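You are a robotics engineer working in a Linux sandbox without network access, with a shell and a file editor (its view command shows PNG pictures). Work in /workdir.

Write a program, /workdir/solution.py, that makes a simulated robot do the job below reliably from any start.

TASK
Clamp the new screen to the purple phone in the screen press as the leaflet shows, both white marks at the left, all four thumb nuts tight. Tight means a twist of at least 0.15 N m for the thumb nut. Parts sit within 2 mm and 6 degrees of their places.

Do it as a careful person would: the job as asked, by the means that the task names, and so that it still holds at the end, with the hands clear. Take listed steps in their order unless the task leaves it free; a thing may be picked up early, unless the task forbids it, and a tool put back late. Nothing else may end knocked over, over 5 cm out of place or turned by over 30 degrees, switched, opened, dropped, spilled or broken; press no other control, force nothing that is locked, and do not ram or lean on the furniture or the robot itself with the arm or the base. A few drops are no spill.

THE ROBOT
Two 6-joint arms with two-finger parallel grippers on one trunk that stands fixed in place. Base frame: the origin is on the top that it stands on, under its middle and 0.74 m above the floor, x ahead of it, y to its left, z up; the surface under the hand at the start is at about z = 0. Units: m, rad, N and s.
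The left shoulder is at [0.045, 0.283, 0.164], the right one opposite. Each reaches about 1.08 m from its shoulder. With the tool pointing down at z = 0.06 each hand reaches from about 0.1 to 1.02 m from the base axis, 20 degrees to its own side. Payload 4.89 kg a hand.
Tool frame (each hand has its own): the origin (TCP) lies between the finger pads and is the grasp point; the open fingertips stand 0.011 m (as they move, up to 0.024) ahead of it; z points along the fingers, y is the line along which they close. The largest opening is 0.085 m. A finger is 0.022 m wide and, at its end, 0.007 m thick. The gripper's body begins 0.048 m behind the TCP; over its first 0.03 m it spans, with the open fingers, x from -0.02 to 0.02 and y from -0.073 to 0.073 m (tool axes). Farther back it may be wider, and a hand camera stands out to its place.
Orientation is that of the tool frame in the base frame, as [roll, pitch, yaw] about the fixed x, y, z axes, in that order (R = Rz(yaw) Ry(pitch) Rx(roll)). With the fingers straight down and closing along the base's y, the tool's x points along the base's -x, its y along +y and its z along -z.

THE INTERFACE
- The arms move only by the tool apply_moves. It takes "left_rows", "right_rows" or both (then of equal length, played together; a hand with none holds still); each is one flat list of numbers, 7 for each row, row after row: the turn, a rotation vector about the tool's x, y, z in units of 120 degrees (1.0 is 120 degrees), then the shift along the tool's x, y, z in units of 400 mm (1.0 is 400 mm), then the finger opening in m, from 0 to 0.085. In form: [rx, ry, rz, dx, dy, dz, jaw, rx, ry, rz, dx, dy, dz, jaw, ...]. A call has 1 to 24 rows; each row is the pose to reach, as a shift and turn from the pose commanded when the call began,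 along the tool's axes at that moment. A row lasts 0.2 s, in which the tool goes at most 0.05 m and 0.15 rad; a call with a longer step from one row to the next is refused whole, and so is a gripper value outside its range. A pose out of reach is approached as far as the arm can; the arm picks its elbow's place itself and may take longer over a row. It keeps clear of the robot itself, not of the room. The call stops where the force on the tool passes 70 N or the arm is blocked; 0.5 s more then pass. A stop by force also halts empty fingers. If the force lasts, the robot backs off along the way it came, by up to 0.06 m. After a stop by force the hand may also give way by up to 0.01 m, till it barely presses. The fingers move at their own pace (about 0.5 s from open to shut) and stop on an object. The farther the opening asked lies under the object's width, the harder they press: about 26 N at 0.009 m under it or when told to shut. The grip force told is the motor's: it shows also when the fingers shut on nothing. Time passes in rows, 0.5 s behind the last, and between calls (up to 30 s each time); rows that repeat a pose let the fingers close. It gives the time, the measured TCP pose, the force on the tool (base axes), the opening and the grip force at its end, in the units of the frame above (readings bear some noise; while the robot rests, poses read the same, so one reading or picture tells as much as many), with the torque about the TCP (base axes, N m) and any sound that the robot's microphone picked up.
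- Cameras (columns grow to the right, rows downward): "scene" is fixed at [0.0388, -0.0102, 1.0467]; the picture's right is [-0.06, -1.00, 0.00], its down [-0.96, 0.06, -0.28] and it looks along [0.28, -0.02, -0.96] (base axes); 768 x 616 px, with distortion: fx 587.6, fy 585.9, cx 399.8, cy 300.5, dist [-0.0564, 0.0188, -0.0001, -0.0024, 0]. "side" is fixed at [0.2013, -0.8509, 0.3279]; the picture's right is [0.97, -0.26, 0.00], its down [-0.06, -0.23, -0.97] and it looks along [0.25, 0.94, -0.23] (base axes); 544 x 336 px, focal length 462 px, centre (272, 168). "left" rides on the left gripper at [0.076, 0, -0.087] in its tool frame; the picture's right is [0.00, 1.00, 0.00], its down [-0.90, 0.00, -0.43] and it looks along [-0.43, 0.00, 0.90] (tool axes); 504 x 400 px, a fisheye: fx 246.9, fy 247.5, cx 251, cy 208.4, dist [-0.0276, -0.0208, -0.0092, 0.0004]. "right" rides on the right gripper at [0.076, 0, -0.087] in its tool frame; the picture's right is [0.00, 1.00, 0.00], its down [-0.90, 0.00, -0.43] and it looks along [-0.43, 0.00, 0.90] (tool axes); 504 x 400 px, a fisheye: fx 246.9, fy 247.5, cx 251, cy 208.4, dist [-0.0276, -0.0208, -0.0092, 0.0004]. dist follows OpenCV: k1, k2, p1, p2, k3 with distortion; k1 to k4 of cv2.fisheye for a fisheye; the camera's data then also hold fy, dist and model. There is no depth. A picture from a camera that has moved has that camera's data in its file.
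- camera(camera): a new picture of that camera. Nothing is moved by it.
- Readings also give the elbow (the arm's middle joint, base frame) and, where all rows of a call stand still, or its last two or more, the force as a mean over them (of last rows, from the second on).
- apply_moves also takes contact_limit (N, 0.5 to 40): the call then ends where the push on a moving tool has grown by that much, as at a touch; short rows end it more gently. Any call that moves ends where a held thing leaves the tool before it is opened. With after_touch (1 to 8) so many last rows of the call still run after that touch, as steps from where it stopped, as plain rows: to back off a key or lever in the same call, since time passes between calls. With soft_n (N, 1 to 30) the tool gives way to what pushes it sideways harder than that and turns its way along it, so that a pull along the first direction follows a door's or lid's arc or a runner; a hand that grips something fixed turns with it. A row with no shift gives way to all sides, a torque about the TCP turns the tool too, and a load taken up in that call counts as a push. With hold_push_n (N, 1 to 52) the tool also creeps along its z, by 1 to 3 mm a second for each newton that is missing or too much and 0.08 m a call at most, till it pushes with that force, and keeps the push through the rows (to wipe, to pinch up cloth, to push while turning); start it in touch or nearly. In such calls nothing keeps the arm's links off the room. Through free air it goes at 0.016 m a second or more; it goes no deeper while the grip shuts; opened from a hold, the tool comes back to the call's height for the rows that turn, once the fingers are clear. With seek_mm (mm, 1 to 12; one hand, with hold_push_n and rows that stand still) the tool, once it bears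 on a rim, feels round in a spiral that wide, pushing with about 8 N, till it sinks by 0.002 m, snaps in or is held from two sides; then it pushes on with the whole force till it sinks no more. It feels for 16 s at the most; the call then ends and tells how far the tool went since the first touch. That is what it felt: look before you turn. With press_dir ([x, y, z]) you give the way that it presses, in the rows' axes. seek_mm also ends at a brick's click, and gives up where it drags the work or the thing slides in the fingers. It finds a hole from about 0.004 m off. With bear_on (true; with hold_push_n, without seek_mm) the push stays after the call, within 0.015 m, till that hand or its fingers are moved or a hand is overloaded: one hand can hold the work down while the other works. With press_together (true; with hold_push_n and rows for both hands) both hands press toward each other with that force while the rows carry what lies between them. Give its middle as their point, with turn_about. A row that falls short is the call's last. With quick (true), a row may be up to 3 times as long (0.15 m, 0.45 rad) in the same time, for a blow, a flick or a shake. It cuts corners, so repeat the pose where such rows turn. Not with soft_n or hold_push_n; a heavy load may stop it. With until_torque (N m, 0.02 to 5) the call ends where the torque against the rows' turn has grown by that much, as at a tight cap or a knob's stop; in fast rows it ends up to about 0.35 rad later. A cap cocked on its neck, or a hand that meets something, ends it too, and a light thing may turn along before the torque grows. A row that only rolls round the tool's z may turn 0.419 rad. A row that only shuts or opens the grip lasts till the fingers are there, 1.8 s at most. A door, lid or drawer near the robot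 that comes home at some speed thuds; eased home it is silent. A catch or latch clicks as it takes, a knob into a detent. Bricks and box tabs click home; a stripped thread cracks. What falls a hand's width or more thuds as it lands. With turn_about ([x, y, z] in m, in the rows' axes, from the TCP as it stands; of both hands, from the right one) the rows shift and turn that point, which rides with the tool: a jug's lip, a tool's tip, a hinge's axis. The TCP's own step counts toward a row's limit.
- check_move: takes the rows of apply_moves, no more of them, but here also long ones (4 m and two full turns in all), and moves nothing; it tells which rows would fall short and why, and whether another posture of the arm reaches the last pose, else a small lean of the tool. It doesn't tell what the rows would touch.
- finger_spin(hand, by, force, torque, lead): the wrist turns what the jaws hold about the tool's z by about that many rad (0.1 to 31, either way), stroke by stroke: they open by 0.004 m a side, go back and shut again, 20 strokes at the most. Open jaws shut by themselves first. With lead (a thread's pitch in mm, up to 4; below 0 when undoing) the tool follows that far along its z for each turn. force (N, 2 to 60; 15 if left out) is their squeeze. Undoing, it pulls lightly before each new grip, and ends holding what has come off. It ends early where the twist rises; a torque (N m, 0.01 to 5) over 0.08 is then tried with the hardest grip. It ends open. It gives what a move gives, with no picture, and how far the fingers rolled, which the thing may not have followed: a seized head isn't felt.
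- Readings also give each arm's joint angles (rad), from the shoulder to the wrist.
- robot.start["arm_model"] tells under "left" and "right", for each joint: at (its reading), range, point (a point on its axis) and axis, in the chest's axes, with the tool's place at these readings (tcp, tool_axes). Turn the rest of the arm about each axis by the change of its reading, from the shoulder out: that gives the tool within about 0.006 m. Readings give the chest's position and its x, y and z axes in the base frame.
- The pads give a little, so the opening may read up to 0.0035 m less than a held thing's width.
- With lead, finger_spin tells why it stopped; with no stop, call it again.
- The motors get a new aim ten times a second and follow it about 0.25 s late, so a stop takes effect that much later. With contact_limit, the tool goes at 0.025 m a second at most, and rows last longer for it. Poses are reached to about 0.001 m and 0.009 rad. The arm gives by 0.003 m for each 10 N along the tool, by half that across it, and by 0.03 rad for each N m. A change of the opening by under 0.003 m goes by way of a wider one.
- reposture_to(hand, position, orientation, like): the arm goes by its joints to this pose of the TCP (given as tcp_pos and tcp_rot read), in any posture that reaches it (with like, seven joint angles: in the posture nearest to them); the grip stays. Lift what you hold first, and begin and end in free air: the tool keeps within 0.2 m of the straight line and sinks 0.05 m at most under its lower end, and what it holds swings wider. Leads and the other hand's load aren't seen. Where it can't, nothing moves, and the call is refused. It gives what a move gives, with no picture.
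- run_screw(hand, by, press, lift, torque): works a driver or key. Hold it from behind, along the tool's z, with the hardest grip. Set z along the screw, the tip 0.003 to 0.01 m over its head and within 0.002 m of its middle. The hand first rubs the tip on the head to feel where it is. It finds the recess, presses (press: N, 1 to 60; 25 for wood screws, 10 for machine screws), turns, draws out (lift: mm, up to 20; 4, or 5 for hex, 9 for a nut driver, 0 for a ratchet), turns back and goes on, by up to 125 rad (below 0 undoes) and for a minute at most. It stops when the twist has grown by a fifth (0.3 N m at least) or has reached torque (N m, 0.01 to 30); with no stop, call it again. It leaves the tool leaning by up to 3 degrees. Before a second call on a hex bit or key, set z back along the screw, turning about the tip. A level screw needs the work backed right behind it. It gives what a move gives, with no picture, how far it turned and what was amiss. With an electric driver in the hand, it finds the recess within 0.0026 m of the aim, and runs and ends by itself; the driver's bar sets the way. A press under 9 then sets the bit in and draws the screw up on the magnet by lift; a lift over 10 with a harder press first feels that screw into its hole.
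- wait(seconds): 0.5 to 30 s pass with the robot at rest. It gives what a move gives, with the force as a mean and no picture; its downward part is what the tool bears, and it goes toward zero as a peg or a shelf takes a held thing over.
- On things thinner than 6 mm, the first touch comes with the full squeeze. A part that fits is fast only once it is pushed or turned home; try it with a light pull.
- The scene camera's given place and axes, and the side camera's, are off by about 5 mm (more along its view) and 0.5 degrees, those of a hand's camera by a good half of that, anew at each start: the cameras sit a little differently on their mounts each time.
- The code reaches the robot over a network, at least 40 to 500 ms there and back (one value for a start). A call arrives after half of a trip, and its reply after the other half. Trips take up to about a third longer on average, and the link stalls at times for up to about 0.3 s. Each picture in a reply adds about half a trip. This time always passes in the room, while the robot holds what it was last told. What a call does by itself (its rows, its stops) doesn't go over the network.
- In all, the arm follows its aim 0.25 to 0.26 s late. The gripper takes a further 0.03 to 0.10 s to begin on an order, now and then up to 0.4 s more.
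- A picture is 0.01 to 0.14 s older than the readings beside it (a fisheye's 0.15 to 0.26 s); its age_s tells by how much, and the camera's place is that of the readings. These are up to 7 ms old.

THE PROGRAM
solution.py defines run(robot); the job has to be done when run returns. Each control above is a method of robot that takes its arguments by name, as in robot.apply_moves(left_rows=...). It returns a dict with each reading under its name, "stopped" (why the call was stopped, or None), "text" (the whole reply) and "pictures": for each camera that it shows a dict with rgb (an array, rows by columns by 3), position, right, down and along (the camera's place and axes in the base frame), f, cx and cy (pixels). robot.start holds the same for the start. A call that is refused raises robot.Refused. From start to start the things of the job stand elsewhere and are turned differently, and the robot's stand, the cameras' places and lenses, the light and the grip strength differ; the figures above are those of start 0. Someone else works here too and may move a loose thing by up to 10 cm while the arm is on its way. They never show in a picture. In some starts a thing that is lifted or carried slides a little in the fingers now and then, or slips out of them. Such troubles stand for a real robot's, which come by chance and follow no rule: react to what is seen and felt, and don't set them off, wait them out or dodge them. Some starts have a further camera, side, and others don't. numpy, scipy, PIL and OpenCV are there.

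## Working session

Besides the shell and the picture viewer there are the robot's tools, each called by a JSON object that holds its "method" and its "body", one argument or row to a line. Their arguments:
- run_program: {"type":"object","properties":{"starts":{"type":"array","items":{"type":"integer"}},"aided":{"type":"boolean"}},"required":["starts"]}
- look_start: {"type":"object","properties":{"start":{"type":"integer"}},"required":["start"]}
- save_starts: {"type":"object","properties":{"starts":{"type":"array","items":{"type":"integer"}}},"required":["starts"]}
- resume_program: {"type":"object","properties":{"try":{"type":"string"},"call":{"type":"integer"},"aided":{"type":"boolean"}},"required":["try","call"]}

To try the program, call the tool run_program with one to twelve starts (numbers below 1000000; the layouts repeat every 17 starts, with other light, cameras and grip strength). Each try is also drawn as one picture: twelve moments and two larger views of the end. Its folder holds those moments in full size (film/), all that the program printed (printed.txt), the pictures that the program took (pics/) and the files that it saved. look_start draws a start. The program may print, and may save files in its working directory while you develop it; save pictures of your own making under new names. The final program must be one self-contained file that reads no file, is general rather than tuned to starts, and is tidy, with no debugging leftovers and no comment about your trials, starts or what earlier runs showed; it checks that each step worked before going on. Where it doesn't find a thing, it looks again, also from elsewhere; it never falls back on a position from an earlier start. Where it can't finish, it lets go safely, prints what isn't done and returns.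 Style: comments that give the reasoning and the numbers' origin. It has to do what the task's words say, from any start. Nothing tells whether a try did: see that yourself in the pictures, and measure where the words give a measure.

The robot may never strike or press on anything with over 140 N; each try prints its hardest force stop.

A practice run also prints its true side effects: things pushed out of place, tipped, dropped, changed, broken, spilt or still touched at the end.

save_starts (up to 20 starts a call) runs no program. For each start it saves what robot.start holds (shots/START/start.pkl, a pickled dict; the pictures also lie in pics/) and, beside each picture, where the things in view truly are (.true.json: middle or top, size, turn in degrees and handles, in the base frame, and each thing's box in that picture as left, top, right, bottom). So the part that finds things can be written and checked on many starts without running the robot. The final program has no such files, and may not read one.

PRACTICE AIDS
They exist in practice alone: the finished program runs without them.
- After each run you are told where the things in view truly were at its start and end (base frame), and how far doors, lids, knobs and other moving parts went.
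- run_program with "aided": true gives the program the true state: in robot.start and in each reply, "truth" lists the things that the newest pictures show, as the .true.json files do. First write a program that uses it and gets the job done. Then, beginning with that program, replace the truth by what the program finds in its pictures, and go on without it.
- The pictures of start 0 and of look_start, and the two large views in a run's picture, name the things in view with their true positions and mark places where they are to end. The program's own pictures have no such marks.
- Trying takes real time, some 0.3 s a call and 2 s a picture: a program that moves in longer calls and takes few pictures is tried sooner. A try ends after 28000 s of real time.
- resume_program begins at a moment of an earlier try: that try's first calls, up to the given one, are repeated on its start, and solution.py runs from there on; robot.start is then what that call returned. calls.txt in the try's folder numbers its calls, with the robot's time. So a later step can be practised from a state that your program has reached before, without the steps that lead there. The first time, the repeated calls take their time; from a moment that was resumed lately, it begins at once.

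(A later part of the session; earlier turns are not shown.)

View /workdir/tmp/m0.png

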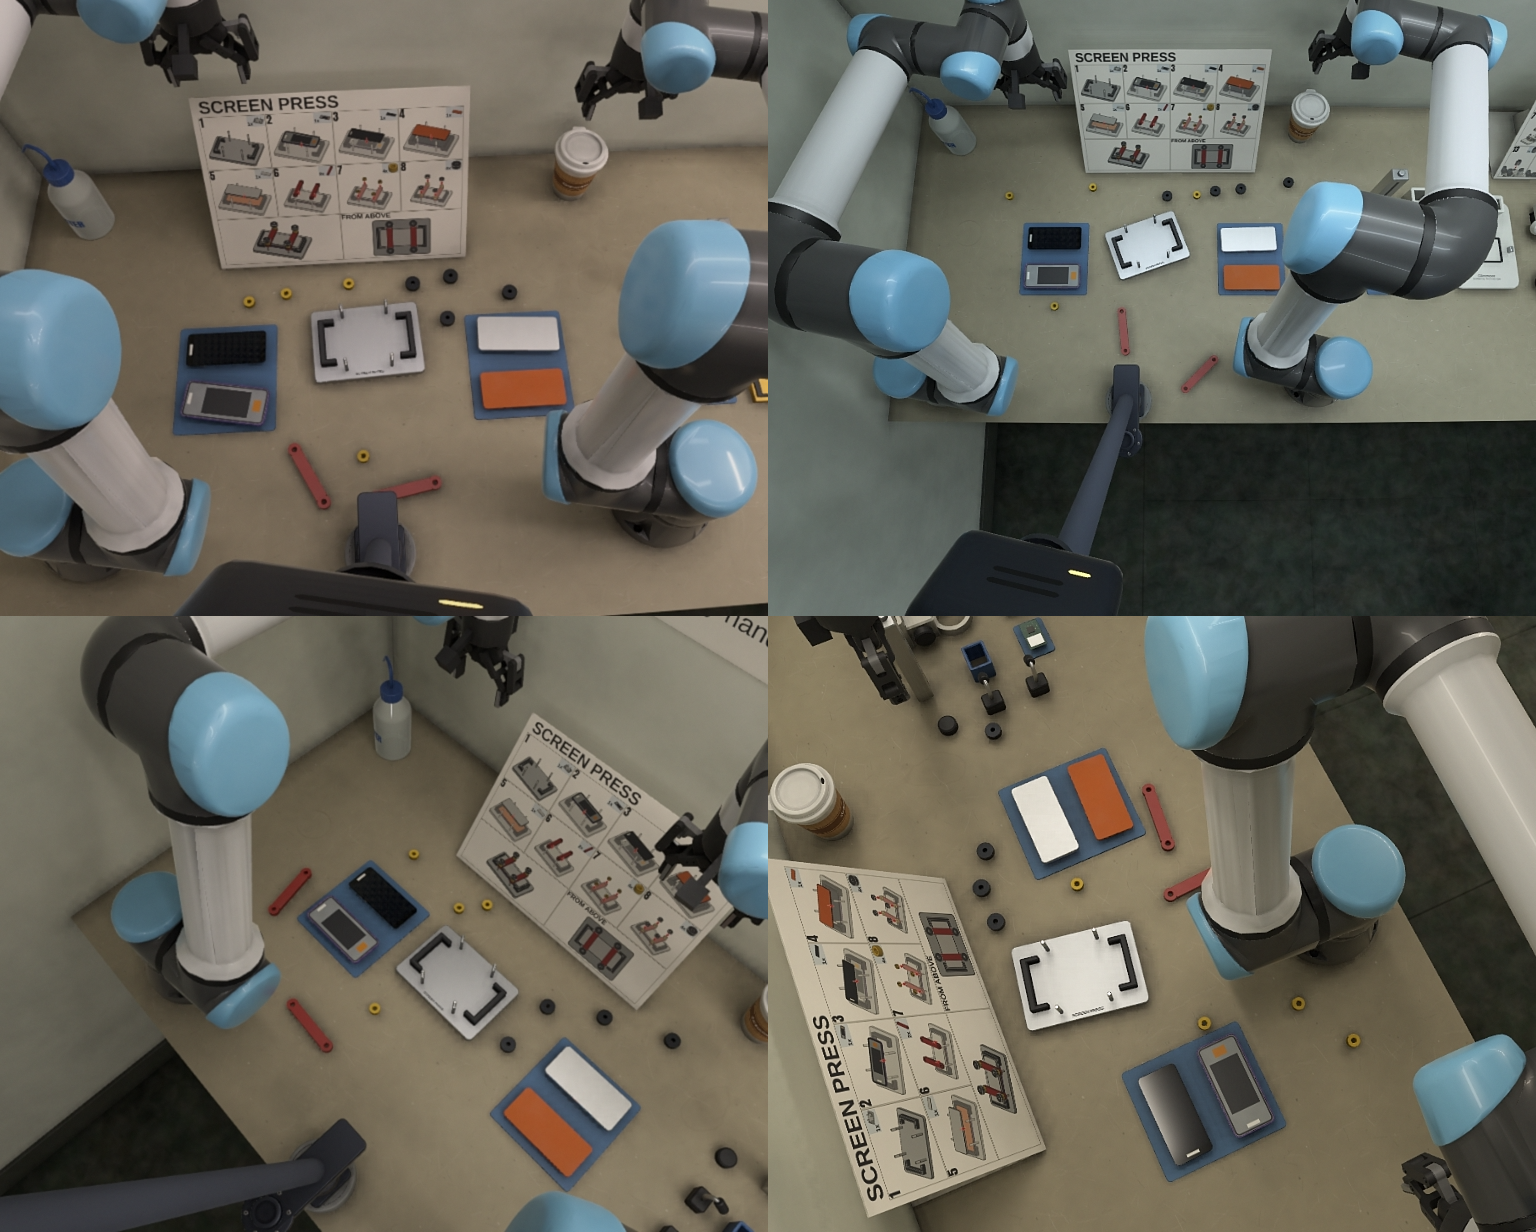

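View /workdir/tmp/m4.png

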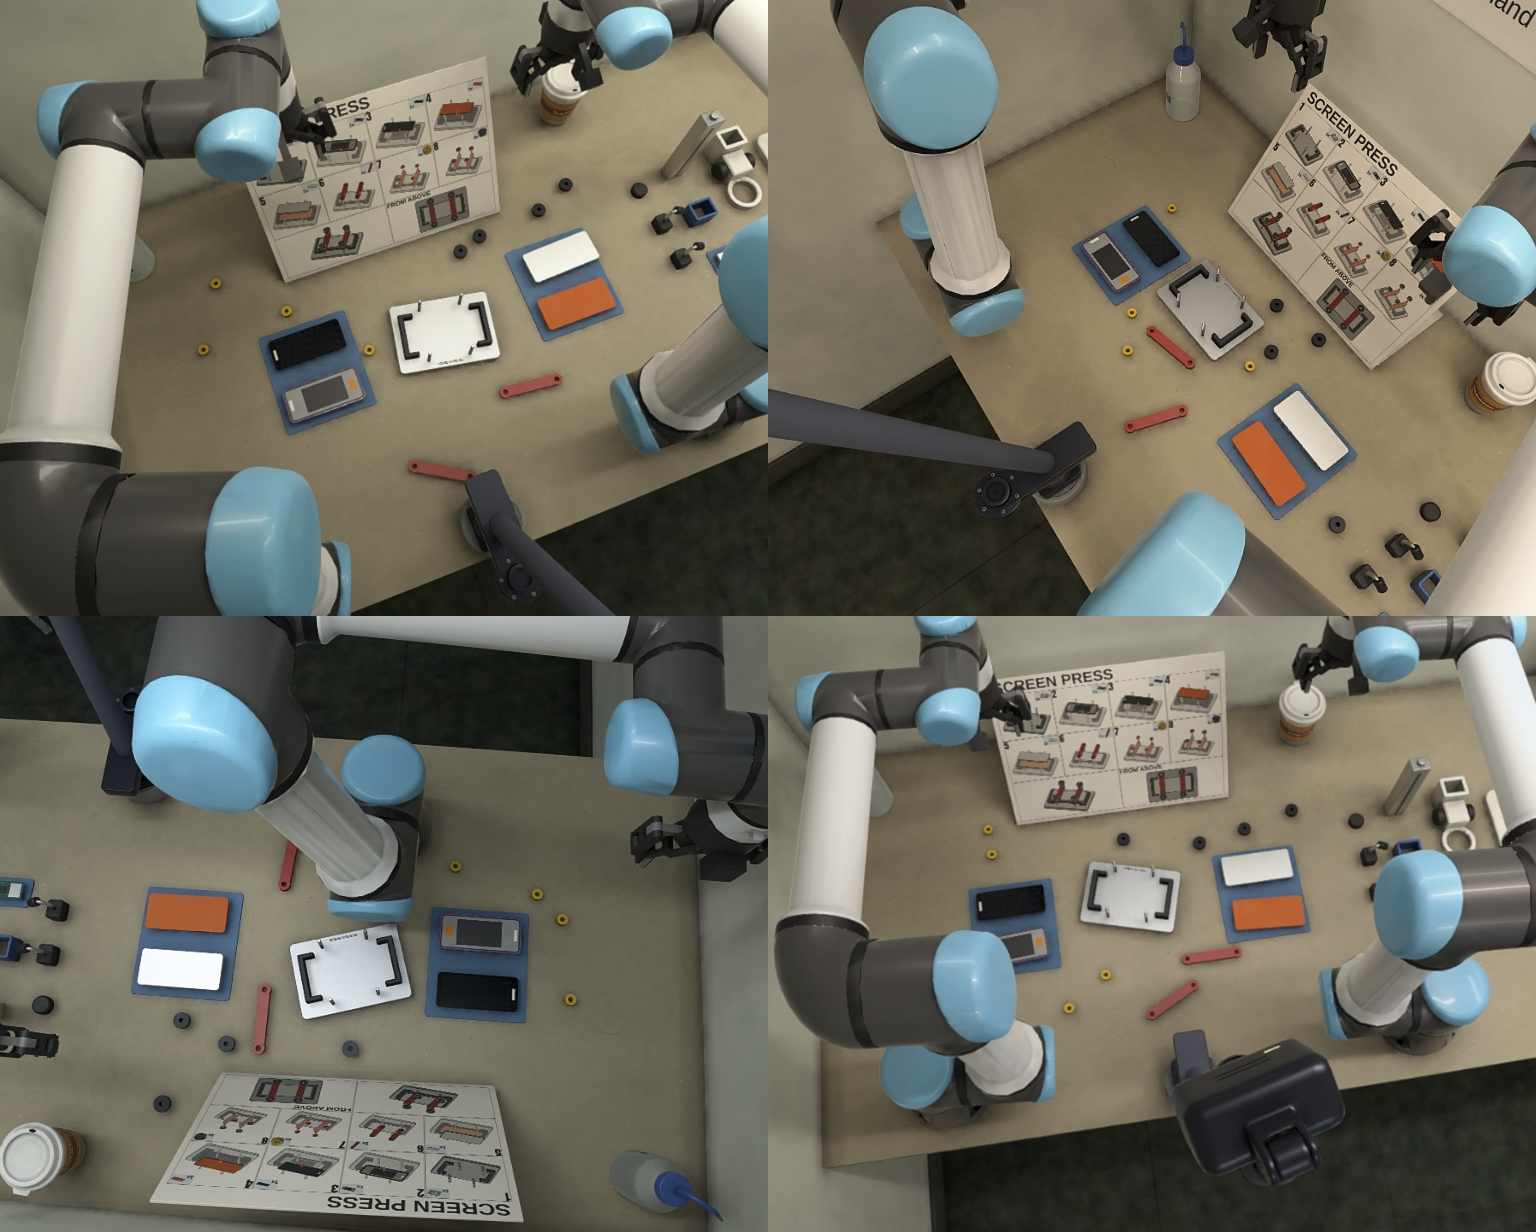

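View /workdir/tmp/m8.png

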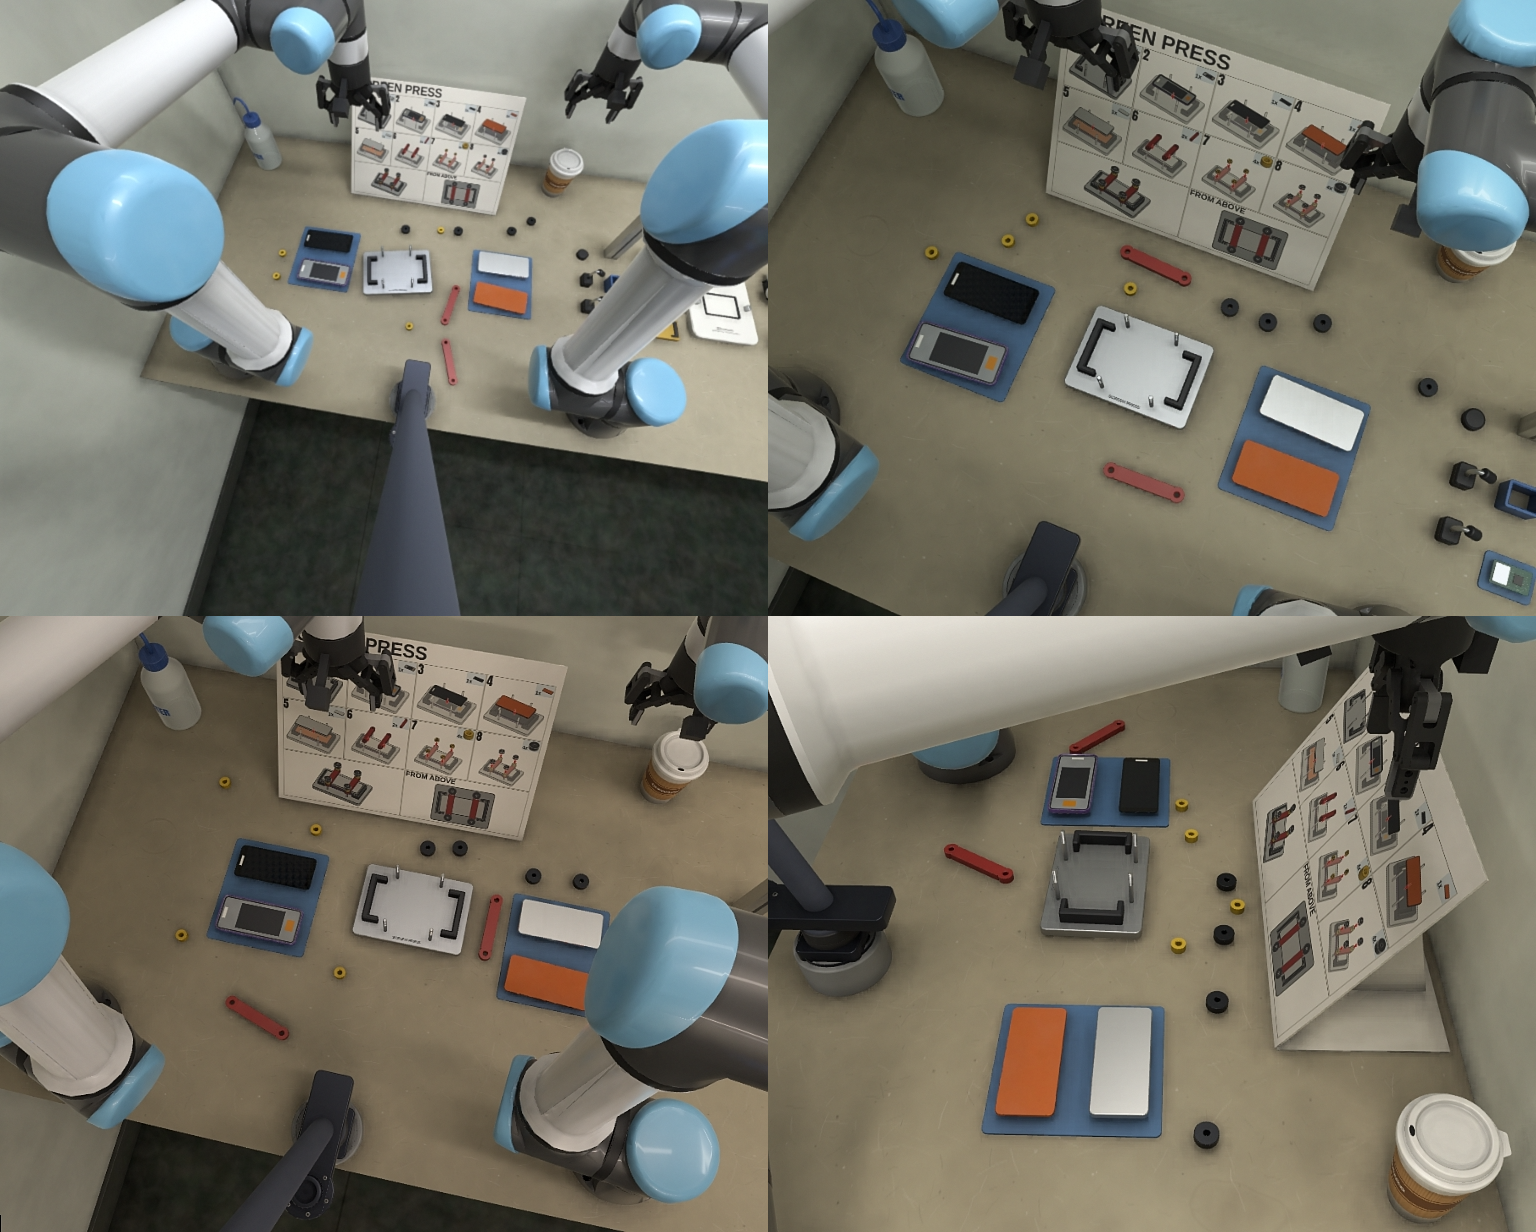

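View /workdir/tmp/m12.png

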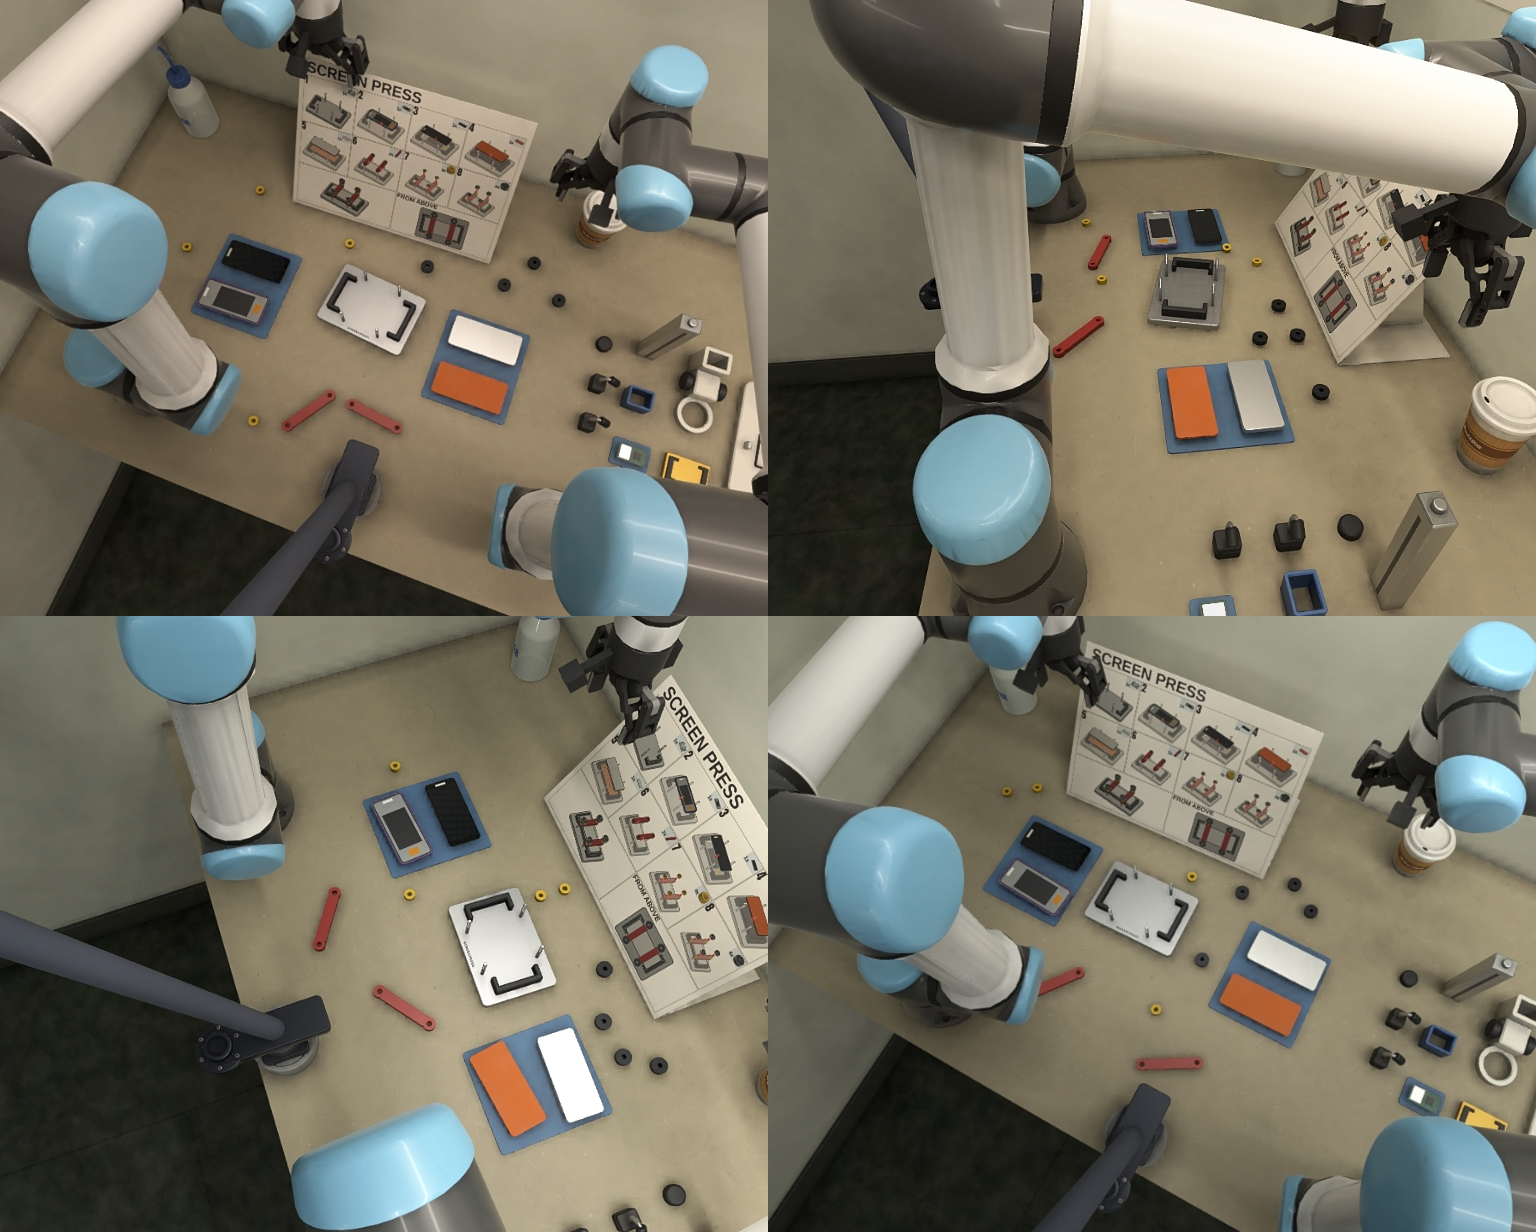

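```bash
cd /workdir; python3 -c "
import json,pickle,cv2,numpy as np
tiles=[]
for i in range(17):
    t=json.load(open(f'/workdir/shots/{i}/pics/000_scene.true.json'))
    p=[x for x in t['things'] if x['name']=='screen press'][0]
    print(i,p)
    im=cv2.imread(f'shots/{i}/pics/000_scene.png')
    l,t_,r,b=p['box']; cx,cy=(l+r)//2,(t_+b)//2; h=int(max(r-l,b-t_)*0.55)
    c=cv2.resize(im[cy-h:cy+h,cx-h:cx+h],(300,300),interpolation=cv2.INTER_CUBIC)
    cv2.putText(c,str(i),(5,25),0,0.8,(0,255,255),2)
    tiles.append(c)
tiles.append(tiles[0]*0)
cv2.imwrite('tmp/a.png',np.vstack([np.hstack(tiles[k:k+6]) for k in (0,6,12)]))
names=set()
for i in range(17):
  for c in ['scene','left','right','side']:
    t=json.load(open(f'/workdir/shots/{i}/pics/000_{c}.true.json'))
    for x in t['things']:
        if x['name'] not in names:
            names.add(x['name']); print(i,x)
"
```

```text
0 {'name': 'screen press', 'centre': [0.357, 0.058, 0.032], 'size': [0.176, 0.124, 0.064], 'yaw': -98.0, 'tilt': 0, 'foot_top_z': [0.0, 0.064], 'box': [301, 256, 402, 328]}
1 {'name': 'screen press', 'centre': [0.333, 0.008, 0.032], 'size': [0.176, 0.124, 0.064], 'yaw': -87.0, 'tilt': 0, 'foot_top_z': [0.0, 0.064], 'box': [310, 299, 424, 384]}
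2 {'name': 'screen press', 'centre': [0.366, -0.036, 0.032], 'size': [0.176, 0.124, 0.064], 'yaw': -70.0, 'tilt': 0, 'foot_top_z': [0.0, 0.064], 'box': [336, 211, 421, 281]}
3 {'name': 'screen press', 'centre': [0.365, 0.082, 0.032], 'size': [0.176, 0.124, 0.064], 'yaw': -90.0, 'tilt': 0, 'foot_top_z': [0.0, 0.064], 'box': [396, 309, 519, 425]}
4 {'name': 'screen press', 'centre': [0.421, 0.355, 0.032], 'size': [0.176, 0.124, 0.064], 'yaw': 170.0, 'tilt': 0, 'foot_top_z': [0.0, 0.064], 'box': [243, 304, 381, 416]}
5 {'name': 'screen press', 'centre': [0.321, -0.046, 0.032], 'size': [0.176, 0.124, 0.064], 'yaw': -100.0, 'tilt': 0, 'foot_top_z': [0.0, 0.064], 'box': [389, 291, 500, 375]}
6 {'name': 'screen press', 'centre': [0.385, 0.097, 0.032], 'size': [0.176, 0.124, 0.064], 'yaw': 91.0, 'tilt': 0, 'foot_top_z': [0.0, 0.064], 'box': [389, 259, 497, 362]}
7 {'name': 'screen press', 'centre': [0.313, 0.382, 0.032], 'size': [0.176, 0.124, 0.064], 'yaw': -73.0, 'tilt': 0, 'foot_top_z': [0.0, 0.064], 'box': [289, 307, 412, 404]}
8 {'name': 'screen press', 'centre': [0.361, 0.061, 0.032], 'size': [0.176, 0.124, 0.064], 'yaw': 74.0, 'tilt': 0, 'foot_top_z': [0.0, 0.064], 'box': [312, 244, 413, 318]}
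9 {'name': 'screen press', 'centre': [0.32, 0.087, 0.032], 'size': [0.176, 0.124, 0.064], 'yaw': -79.0, 'tilt': 0, 'foot_top_z': [0.0, 0.064], 'box': [363, 244, 433, 296]}
10 {'name': 'screen press', 'centre': [0.31, 0.0, 0.032], 'size': [0.176, 0.124, 0.064], 'yaw': -90.0, 'tilt': 0, 'foot_top_z': [0.0, 0.064], 'box': [296, 306, 446, 430]}
11 {'name': 'screen press', 'centre': [0.36, -0.05, 0.032], 'size': [0.176, 0.124, 0.064], 'yaw': -90.0, 'tilt': 0, 'foot_top_z': [0.0, 0.064], 'box': [352, 248, 474, 340]}
12 {'name': 'screen press', 'centre': [0.286, 0.135, 0.032], 'size': [0.176, 0.124, 0.064], 'yaw': -92.0, 'tilt': 0, 'foot_top_z': [0.0, 0.064], 'box': [272, 213, 382, 323]}
13 {'name': 'screen press', 'centre': [0.32, 0.087, 0.032], 'size': [0.176, 0.124, 0.064], 'yaw': -97.0, 'tilt': 0, 'foot_top_z': [0.0, 0.064], 'box': [316, 264, 426, 356]}
14 {'name': 'screen press', 'centre': [0.32, 0.071, 0.032], 'size': [0.176, 0.124, 0.064], 'yaw': -105.0, 'tilt': 0, 'foot_top_z': [0.0, 0.064], 'box': [379, 253, 458, 330]}
15 {'name': 'screen press', 'centre': [0.367, 0.033, 0.032], 'size': [0.176, 0.124, 0.064], 'yaw': -92.0, 'tilt': 0, 'foot_top_z': [0.0, 0.064], 'box': [447, 271, 556, 392]}
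16 {'name': 'screen press', 'centre': [0.35, 0.182, 0.032], 'size': [0.176, 0.124, 0.064], 'yaw': -89.0, 'tilt': 0, 'foot_top_z': [0.0, 0.064], 'box': [316, 245, 431, 342]}
0 {'name': 'screen press', 'centre': [0.357, 0.058, 0.032], 'size': [0.176, 0.124, 0.064], 'yaw': -98.0, 'tilt': 0, 'foot_top_z': [0.0, 0.064], 'box': [301, 256, 402, 328]}
0 {'name': 'screenless phone', 'centre': [0.288, 0.285, 0.016], 'size': [0.132, 0.06, 0.008], 'yaw': -90.0, 'tilt': 0, 'foot_top_z': [0.012, 0.02], 'box': [189, 317, 264, 354]}
0 {'name': 'new screen', 'centre': [0.382, 0.285, 0.013], 'size': [0.128, 0.056, 0.002], 'yaw': -90.0, 'tilt': 0, 'foot_top_z': [0.012, 0.014], 'box': [194, 270, 263, 303]}
0 {'name': 'silicone pad', 'centre': [0.288, -0.181, 0.014], 'size': [0.131, 0.059, 0.004], 'yaw': -93.0, 'tilt': 0, 'foot_top_z': [0.012, 0.016], 'box': [448, 303, 521, 336]}
0 {'name': 'pressure plate', 'centre': [0.377, -0.175, 0.016], 'size': [0.131, 0.059, 0.008], 'yaw': -92.0, 'tilt': 0, 'foot_top_z': [0.012, 0.02], 'box': [440, 256, 513, 289]}
0 {'name': 'clamp bar', 'centre': [0.166, 0.083, 0.005], 'size': [0.02, 0.112, 0.01], 'yaw': 18.0, 'tilt': 0, 'foot_top_z': [0.0, 0.01], 'box': [311, 381, 372, 412]}
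0 {'name': 'rubber buffer', 'centre': [0.147, 0.26, 0.005], 'size': [0.018, 0.018, 0.01], 'yaw': -9.0, 'tilt': 0, 'foot_top_z': [0.0, 0.01], 'box': [236, 408, 248, 419]}
0 {'name': 'thumb nut', 'centre': [0.473, -0.056, 0.007], 'size': [0.025, 0.025, 0.014], 'yaw': -49.0, 'tilt': 0, 'foot_top_z': [0.0, 0.014], 'box': [402, 223, 415, 237]}
0 {'name': 'lid', 'centre': [0.672, -0.32, 0.116], 'size': [0.095, 0.097, 0.016], 'yaw': -94.0, 'tilt': 0, 'foot_top_z': [0.108, 0.124], 'handles': [[0.717, -0.323, 0.113]], 'box': [519, 79, 568, 125]}
3 {'name': 'wash bottle', 'centre': [0.65, 0.549, 0.105], 'size': [0.103, 0.074, 0.209], 'yaw': -120.0, 'tilt': 0, 'foot_top_z': [0.0, 0.209], 'box': [373, 39, 412, 144]}
12 {'name': 'leaflet', 'centre': [0.591, 0.1, 0.133], 'size': [0.42, 0.193, 0.265], 'yaw': -90.0, 'tilt': 0, 'foot_top_z': [0.0, 0.265], 'box': [483, 49, 720, 438]}
```

View /workdir/tmp/a.png

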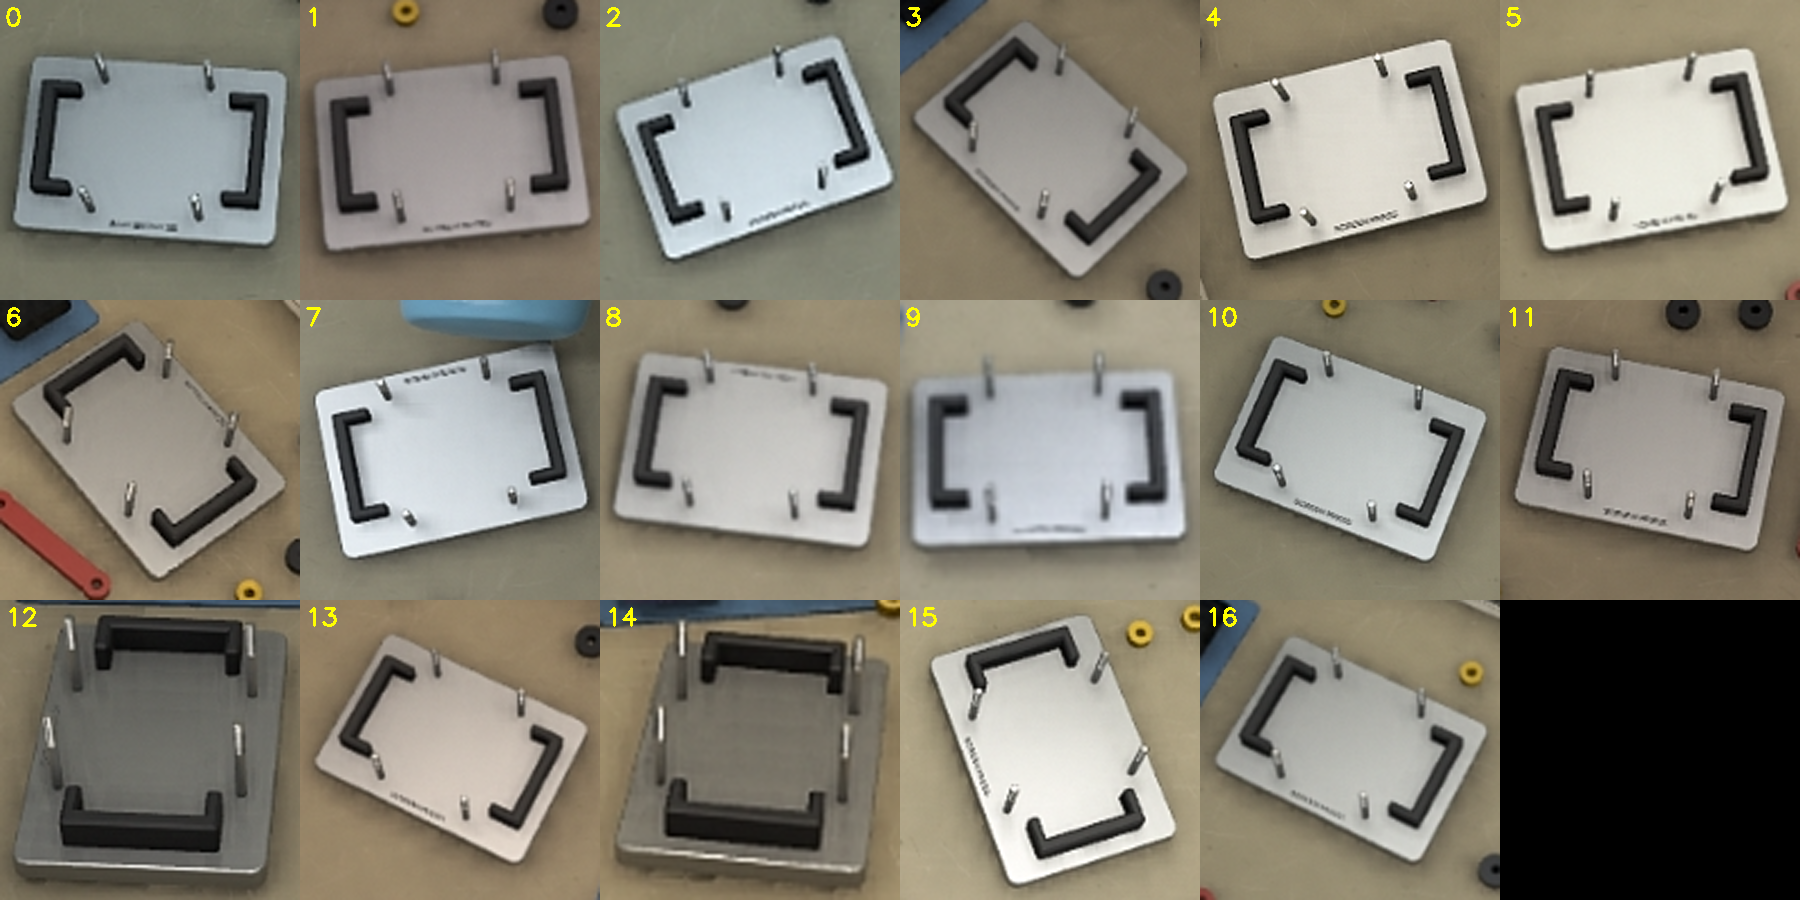

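{"method": "look_start", "body": {
  "start": 6
}}

```text
t: 0.0
left_tcp_pos: [0.6077, 0.2478, 0.3469]
left_tcp_rot: [-3.141, 0.0, 3.142]
left_wrist_force: [0.3, 0.0, -0.3]
left_wrist_torque: [0.0, 0.04, -0.03]
left_finger_gap: 0.0852
left_finger_force: 0.1
left_joint angles: [0.07, 0.157, 0.0, 1.401, 1.559, 1.571, 0.07]
left_elbow: [0.1253, 0.4086, 0.5835]
right_tcp_pos: [0.5334, -0.1739, 0.3331]
right_tcp_rot: [-3.142, 0.0, 3.141]
right_wrist_force: [-0.8, -0.3, -0.5]
right_wrist_torque: [0.01, 0.01, -0.02]
right_finger_gap: 0.0851
right_finger_force: 0.1
right_joint angles: [0.225, 0.058, 0.0, 1.546, 1.604, 1.571, 0.225]
right_elbow: [0.0836, -0.4095, 0.5859]
chest position: [-0.0002, 0.0001, 0.164]
chest axes: [[1.0, 0.0, 0.0], [0.0, 1.0, 0.0], [0.0, 0.0, 1.0]]
pictures: runs/002_start6/pics/000_scene.png, runs/002_start6/pics/000_right.png, runs/002_start6/pics/000_left.png, runs/002_start6/pics/000_side.png
```

View /workdir/runs/002_start6/pics/000_scene.png

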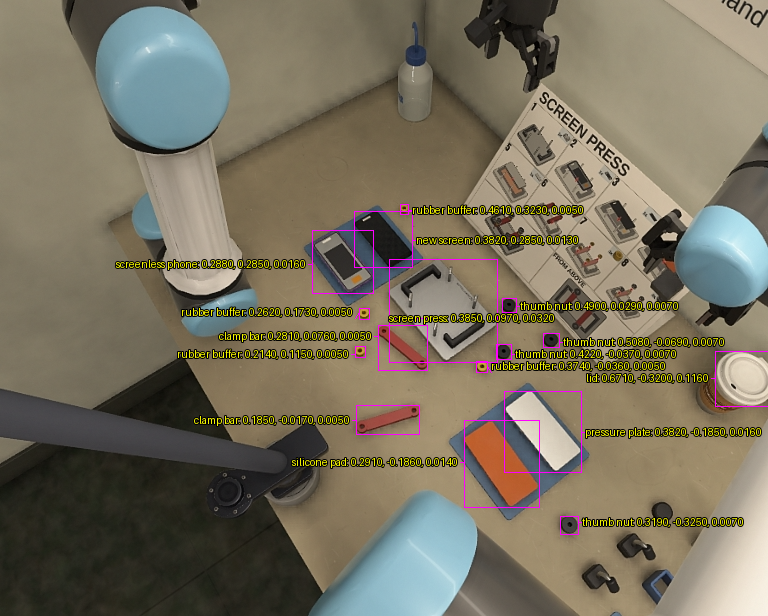

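```bash
cd /workdir; cat > solution.py <<'EOF'
import numpy as np, pickle
from scipy.spatial.transform import Rotation as Rot

def down(yaw):
    # tool pointing down; yaw 0: closing along y, tool x along -x
    return Rot.from_euler('z', yaw) * Rot.from_euler('xyz', [np.pi, 0, np.pi])

class Arm:
    def __init__(s, robot, hand):
        s.r, s.h = robot, hand
        st = robot.start
        s.p = np.array(st[hand+'_tcp_pos']); s.R = Rot.from_euler('xyz', st[hand+'_tcp_rot']); s.jaw = 0.085
    def go(s, p, R, jaw=None, step=0.045, **kw):
        p = np.array(p, float); jaw = s.jaw if jaw is None else jaw
        d = s.R.inv().apply(p - s.p); rv = (s.R.inv()*R).as_rotvec()
        n = int(max(1, np.ceil(np.linalg.norm(d)/step), np.ceil(np.linalg.norm(rv)/0.14)))
        assert n <= 24
        rows = []
        for k in range(1, n+1):
            rows += list(rv*k/n/(2*np.pi/3)) + list(d*k/n/0.4) + [jaw]
        out = s.r.apply_moves(**{s.h+'_rows': [float(x) for x in rows]}, **kw)
        s.p, s.R, s.jaw = p, R, jaw
        print('go', p, '->', out[s.h+'_tcp_pos'], out[s.h+'_tcp_rot'], out['stopped'], list(out['pictures']), out['t'])
        return out

def run(robot):
    L = Arm(robot, 'left')
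    pics = []
    def shot(name):
        o = robot.camera(camera='left')
        pics.append((name, o))
        return o
    o = L.go([0.40, 0.22, 0.30], down(0))
    print(o['text']); print({k: v for k, v in o.items() if k not in ('text', 'pictures')})
    o = shot('a'); print(o['text']); print({k: v for k, v in o.items() if k not in ('text', 'pictures')})
    # leaflet close-up: camera looks 25 deg forward of the tool axis
    Rl = Rot.from_euler('y', -0.5) * down(0)
    for y in (0.2, 0.1, -0.03):
        L.go([0.52, y, 0.19], Rl); shot('leaf')
    L.go([0.44, -0.03, 0.10], Rl); shot('leaf')
    L.go([0.40, 0.058, 0.16], down(0)); shot('press')
    L.go([0.38, 0.058, 0.10], down(0)); shot('press')
    Rs = Rot.from_euler('y', -0.5) * down(0)
    L.go([0.33, 0.058, 0.10], Rs); shot('press')
    L.go([0.38, 0.058, 0.11], down(np.pi/2)); shot('press')
    L.go([0.36, 0.285, 0.11], down(0)); shot('phone')
    L.go([0.30, 0.285, 0.06], down(0)); shot('phone')
    L.go([0.22, 0.285, 0.05], Rs); shot('phone')
    print(robot.check_move(left_rows=[0,0,0,0.5,0.3,0,0.08]))
    pickle.dump(pics, open('pics.pkl', 'wb'))
EOF
```

```text
(no output)
```

{"method": "run_program", "body": {
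  "starts": [0],
  "aided": true
}}

```text
start 0: the program ran to its end; ended at 21 s after 25 calls; force stops 0; side effects: none; picture: runs/003_start0/film.png
truly, at the start (base frame, m): screen press middle [0.357, 0.058, 0.032], turned -98.0 degrees; screenless phone middle [0.288, 0.285, 0.016], turned -90.0 degrees; new screen middle [0.382, 0.285, 0.013], turned -90.0 degrees; silicone pad middle [0.288, -0.181, 0.014], turned -93.0 degrees; pressure plate middle [0.377, -0.175, 0.016], turned -92.0 degrees; clamp bar middle [0.166, 0.083, 0.005], turned 18.0 degrees; clamp bar middle [0.212, -0.143, 0.005], turned -1.0 degrees; rubber buffer middle [0.147, 0.26, 0.005], turned -9.0 degrees; rubber buffer middle [0.496, 0.398, 0.005], turned -124.0 degrees; rubber buffer middle [0.547, 0.281, 0.005], turned 107.0 degrees; rubber buffer middle [0.675, 0.285, 0.005], turned 6.0 degrees; thumb nut middle [0.473, -0.056, 0.007], turned -49.0 degrees; thumb nut middle [0.425, -0.07, 0.007], turned 1.0 degrees; thumb nut middle [0.485, -0.182, 0.007], turned 83.0 degrees; thumb nut middle [0.437, -0.314, 0.007], turned 161.0 degrees; lid middle [0.672, -0.32, 0.116], turned -94.0 degrees
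truly, at the end (base frame, m): screen press middle [0.357, 0.058, 0.032], turned -98.0 degrees; screenless phone middle [0.288, 0.285, 0.016], turned -90.0 degrees; new screen middle [0.382, 0.285, 0.013], turned -90.0 degrees; silicone pad middle [0.288, -0.181, 0.014], turned -93.0 degrees; pressure plate middle [0.377, -0.175, 0.016], turned -92.0 degrees; clamp bar middle [0.166, 0.083, 0.005], turned 18.0 degrees; clamp bar middle [0.212, -0.143, 0.005], turned -1.0 degrees; rubber buffer middle [0.147, 0.26, 0.005], turned -9.0 degrees; rubber buffer middle [0.496, 0.398, 0.005], turned -124.0 degrees; rubber buffer middle [0.547, 0.281, 0.005], turned 107.0 degrees; rubber buffer middle [0.675, 0.285, 0.005], turned 6.0 degrees; thumb nut middle [0.473, -0.056, 0.007], turned -49.0 degrees; thumb nut middle [0.425, -0.07, 0.007], turned 1.0 degrees; thumb nut middle [0.485, -0.182, 0.007], turned 83.0 degrees; thumb nut middle [0.437, -0.314, 0.007], turned 161.0 degrees; lid middle [0.672, -0.32, 0.116], turned -94.0 degrees
rom here)", 'left hand would fall short': "row 1 (row 1: the arm would meet the robot's body; short by 0.233 m and 0.0 rad; no clear posture reaches the last pose from here)", 'truth': [{'name': 'screen press', 'centre': [0.357, 0.058, 0.032], 'size': [0.176, 0.124, 0.064], 'yaw': -98.0, 'tilt': 0, 'foot_top_z': [0.0, 0.064]}, {'name': 'screenless phone', 'centre': [0.288, 0.285, 0.016], 'size': [0.132, 0.06, 0.008], 'yaw': -90.0, 'tilt': 0, 'foot_top_z': [0.012, 0.02]}, {'name': 'new screen', 'centre': [0.382, 0.285, 0.013], 'size': [0.128, 0.056, 0.002], 'yaw': -90.0, 'tilt': 0, 'foot_top_z': [0.012, 0.014]}, {'name': 'silicone pad', 'centre': [0.288, -0.181, 0.014], 'size': [0.131, 0.059, 0.004], 'yaw': -93.0, 'tilt': 0, 'foot_top_z':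 [0.012, 0.016]}, {'name': 'pressure plate', 'centre': [0.377, -0.175, 0.016], 'size': [0.131, 0.059, 0.008], 'yaw': -92.0, 'tilt': 0, 'foot_top_z': [0.012, 0.02]}, {'name': 'clamp bar', 'centre': [0.166, 0.083, 0.005], 'size': [0.02, 0.112, 0.01], 'yaw': 18.0, 'tilt': 0, 'foot_top_z': [0.0, 0.01]}, {'name': 'clamp bar', 'centre': [0.212, -0.143, 0.005], 'size': [0.02, 0.112, 0.01], 'yaw': -1.0, 'tilt': 0, 'foot_top_z': [0.0, 0.01]}, {'name': 'rubber buffer', 'centre': [0.147, 0.26, 0.005], 'size': [0.018, 0.018, 0.01], 'yaw': -9.0, 'tilt': 0, 'foot_top_z': [0.0, 0.01]}, {'name': 'rubber buffer', 'centre': [0.496, 0.398, 0.005], 'size': [0.018, 0.018, 0.01], 'yaw': -124.0, 'tilt': 0, 'foot_top_z': [0.0, 0.01]}, {'name': 'rubber buffer', 'centre': [0.547, 0.281, 0.005], 'size': [0.018, 0.018, 0.01], 'yaw': 107.0, 'tilt': 0, 'foot_top_z': [0.0, 0.01]}, {'name': 'rubber buffer', 'centre': [0.675, 0.285, 0.005], 'size': [0.018, 0.018, 0.01], 'yaw': 6.0, 'tilt': 0, 'foot_top_z': [0.0, 0.01]}, {'name': 'thumb nut', 'centre': [0.473, -0.056, 0.007], 'size': [0.025, 0.025, 0.014], 'yaw': -49.0, 'tilt': 0, 'foot_top_z': [0.0, 0.014]}, {'name': 'thumb nut', 'centre': [0.425, -0.07, 0.007], 'size': [0.025, 0.025, 0.014], 'yaw': 1.0, 'tilt': 0, 'foot_top_z': [0.0, 0.014]}, {'name': 'thumb nut', 'centre': [0.485, -0.182, 0.007], 'size': [0.025, 0.025, 0.014], 'yaw': 83.0, 'tilt': 0, 'foot_top_z': [0.0, 0.014]}, {'name': 'thumb nut', 'centre': [0.437, -0.314, 0.007], 'size': [0.025, 0.025, 0.014], 'yaw': 161.0, 'tilt': 0, 'foot_top_z': [0.0, 0.014]}, {'name': 'lid', 'centre': [0.672, -0.32, 0.116], 'size': [0.095, 0.097, 0.016], 'yaw': -94.0, 'tilt': 0, 'foot_top_z': [0.108, 0.124], 'handles': [[0.717, -0.323, 0.113]]}], 'pictures': {}}
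```

```bash
cd /workdir; ls runs/003_start0 runs/003_start0/pics | head -70; cut -c1-400 runs/003_start0/printed.txt | head -70; head -8 runs/003_start0/calls.txt | cut -c1-300
```

```text
runs/003_start0:
calls.txt
film
film.png
pics
pics.pkl
printed.txt
solution.py

runs/003_start0/pics:
000_left.json
000_left.png
000_right.json
000_right.png
000_scene.json
000_scene.png
000_side.json
000_side.png
002_left.json
002_left.png
004_left.json
004_left.png
006_left.json
006_left.png
009_left.json
009_left.png
011_left.json
011_left.png
013_left.json
013_left.png
015_left.json
015_left.png
018_left.json
018_left.png
020_left.json
020_left.png
023_left.json
023_left.png
025_left.json
025_left.png
027_left.json
027_left.png
go [0.4  0.22 0.3 ] -> [0.3984, 0.2205, 0.2981] [3.142, 0.005, -3.14] None [] 1.8
t: 1.8
left_tcp_pos: [0.3984, 0.2205, 0.2981]
left_tcp_rot: [3.142, 0.005, -3.14]
left_wrist_force: [-0.5, 0.3, 0.2]
left_wrist_torque: [-0.01, -0.02, 0.01]
left_finger_gap: 0.0853
left_finger_force: 0.2
left_joint angles: [0.185, -0.291, 0.0, 1.943, 1.656, 1.571, 0.187]
left_elbow: [-0.0611, 0.437, 0.5712]
right_tcp_pos: [0.6013, -0.2895, 0.2998]
right_tcp_rot: [3.142, 0.0, -3.142]
right_wrist_force: [0.3, 0.1, 1.2]
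right_wrist_torque: [0.01, -0.01, -0.02]
right_finger_gap: 0.0853
right_finger_force: 0.0
right_joint angles: [-0.007, 0.12, 0.0, 1.564, 1.682, 1.571, -0.007]
right_elbow: [0.1108, -0.412, 0.5867]
left joints allow a turn about the tool's z of: [3.142, -2.793]
chest position: [-0.0001, 0.0002, 0.1639]
chest axes: [[1.0, 0.0, 0.0], [0.0, 1.0, 0.0], [0.0, 0.0, 1.0]]
{'stopped': None, 't': 1.8, 'left_tcp_pos': [0.3984, 0.2205, 0.2981], 'left_tcp_rot': [3.142, 0.005, -3.14], 'left_wrist_force': [-0.5, 0.3, 0.2], 'left_wrist_torque': [-0.01, -0.02, 0.01], 'left_finger_gap': 0.0853, 'left_finger_force': 0.2, 'left_joint angles': [0.185, -0.291, 0.0, 1.943, 1.656, 1.571, 0.187], 'left_elbow': [-0.0611, 0.437, 0.5712], 'right_tcp_pos': [0.6013, -0.2895, 0.2998], 'r
taken
{'stopped': None, 'taken': '', 'truth': [{'name': 'screen press', 'centre': [0.357, 0.058, 0.032], 'size': [0.176, 0.124, 0.064], 'yaw': -98.0, 'tilt': 0, 'foot_top_z': [0.0, 0.064]}, {'name': 'screenless phone', 'centre': [0.288, 0.285, 0.016], 'size': [0.132, 0.06, 0.008], 'yaw': -90.0, 'tilt': 0, 'foot_top_z': [0.012, 0.02]}, {'name': 'new screen', 'centre': [0.382, 0.285, 0.013], 'size': [0.12
go [0.52 0.2  0.19] -> [0.5178, 0.2, 0.1892] [3.14, 0.496, -3.136] None [] 3.2
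go [0.52 0.1  0.19] -> [0.5178, 0.0967, 0.1882] [3.136, 0.499, -3.136] None [] 4.5
go [ 0.52 -0.03  0.19] -> [0.5216, -0.0311, 0.1892] [3.141, 0.501, -3.136] None [] 6.5
go [ 0.44 -0.03  0.1 ] -> [0.4411, -0.0321, 0.0994] [3.14, 0.499, -3.136] None [] 8.5
go [0.4   0.058 0.16 ] -> [0.4013, 0.0574, 0.1619] [-3.137, 0.004, -3.14] None [] 10.0
go [0.38  0.058 0.1  ] -> [0.3796, 0.0579, 0.0997] [3.142, 0.0, -3.14] None [] 11.0
go [0.33  0.058 0.1  ] -> [0.3289, 0.0566, 0.1009] [3.141, 0.501, -3.14] None [] 12.4
go [0.38  0.058 0.11 ] -> [0.3804, 0.0579, 0.1108] [-3.142, 0.0, -1.571] None [] 15.5
go [0.36  0.285 0.11 ] -> [0.3613, 0.2841, 0.1105] [-3.136, 0.002, -3.14] None [] 18.5
go [0.3   0.285 0.06 ] -> [0.2997, 0.2857, 0.058] [3.141, 0.003, -3.14] None [] 19.6
go [0.22  0.285 0.05 ] -> [0.2811, 0.2841, 0.0562] [3.14, 0.121, -3.14] None [] 20.9
{'stopped': None, 'text': "left hand would fall short: row 1 (row 1: the arm would meet the robot's body; short by 0.233 m and 0.0 rad; no clear posture reaches the last pose from here)", 'left hand would fall short': "row 1 (row 1: the arm would meet the robot's body; short by 0.233 m and 0.0 rad; no clear posture reaches the last pose from here)", 'truth': [{'name': 'screen press', 'centre': [0.
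1 1.8 s apply_moves
2 1.9 s camera
3 3.2 s apply_moves
4 3.3 s camera
5 4.5 s apply_moves
6 4.5 s camera
7 6.5 s apply_moves
8 6.6 s camera
```

```bash
cd /workdir; cat > mont.py <<'EOF'
import sys, cv2, numpy as np
# usage: mont.py out cols scale rot files...
out, cols, sc, rot = sys.argv[1], int(sys.argv[2]), float(sys.argv[3]), int(sys.argv[4])
ims=[]
for f in sys.argv[5:]:
    im=cv2.imread(f)
    if rot: im=cv2.rotate(im,cv2.ROTATE_180)
    im=cv2.resize(im,None,fx=sc,fy=sc,interpolation=cv2.INTER_CUBIC if sc>1 else cv2.INTER_AREA)
    cv2.putText(im,f.split('/')[-1][:-4],(3,14),0,0.5,(0,255,255),1)
    ims.append(im)
h=max(i.shape[0] for i in ims); w=max(i.shape[1] for i in ims)
ims=[cv2.copyMakeBorder(i,0,h-i.shape[0],0,w-i.shape[1],0) for i in ims]
while len(ims)%cols: ims.append(ims[0]*0)
cv2.imwrite(out,np.vstack([np.hstack(ims[k:k+cols]) for k in range(0,len(ims),cols)]))
EOF
P=runs/003_start0/pics; python3 mont.py tmp/a.png 2 1.7 1 $P/004_left.png $P/006_left.png $P/009_left.png $P/011_left.png;  python3 mont.py tmp/b.png 3 1.25 1 $P/013_left.png $P/015_left.png $P/018_left.png $P/020_left.png $P/025_left.png $P/027_left.png
```

```text
(no output)
```

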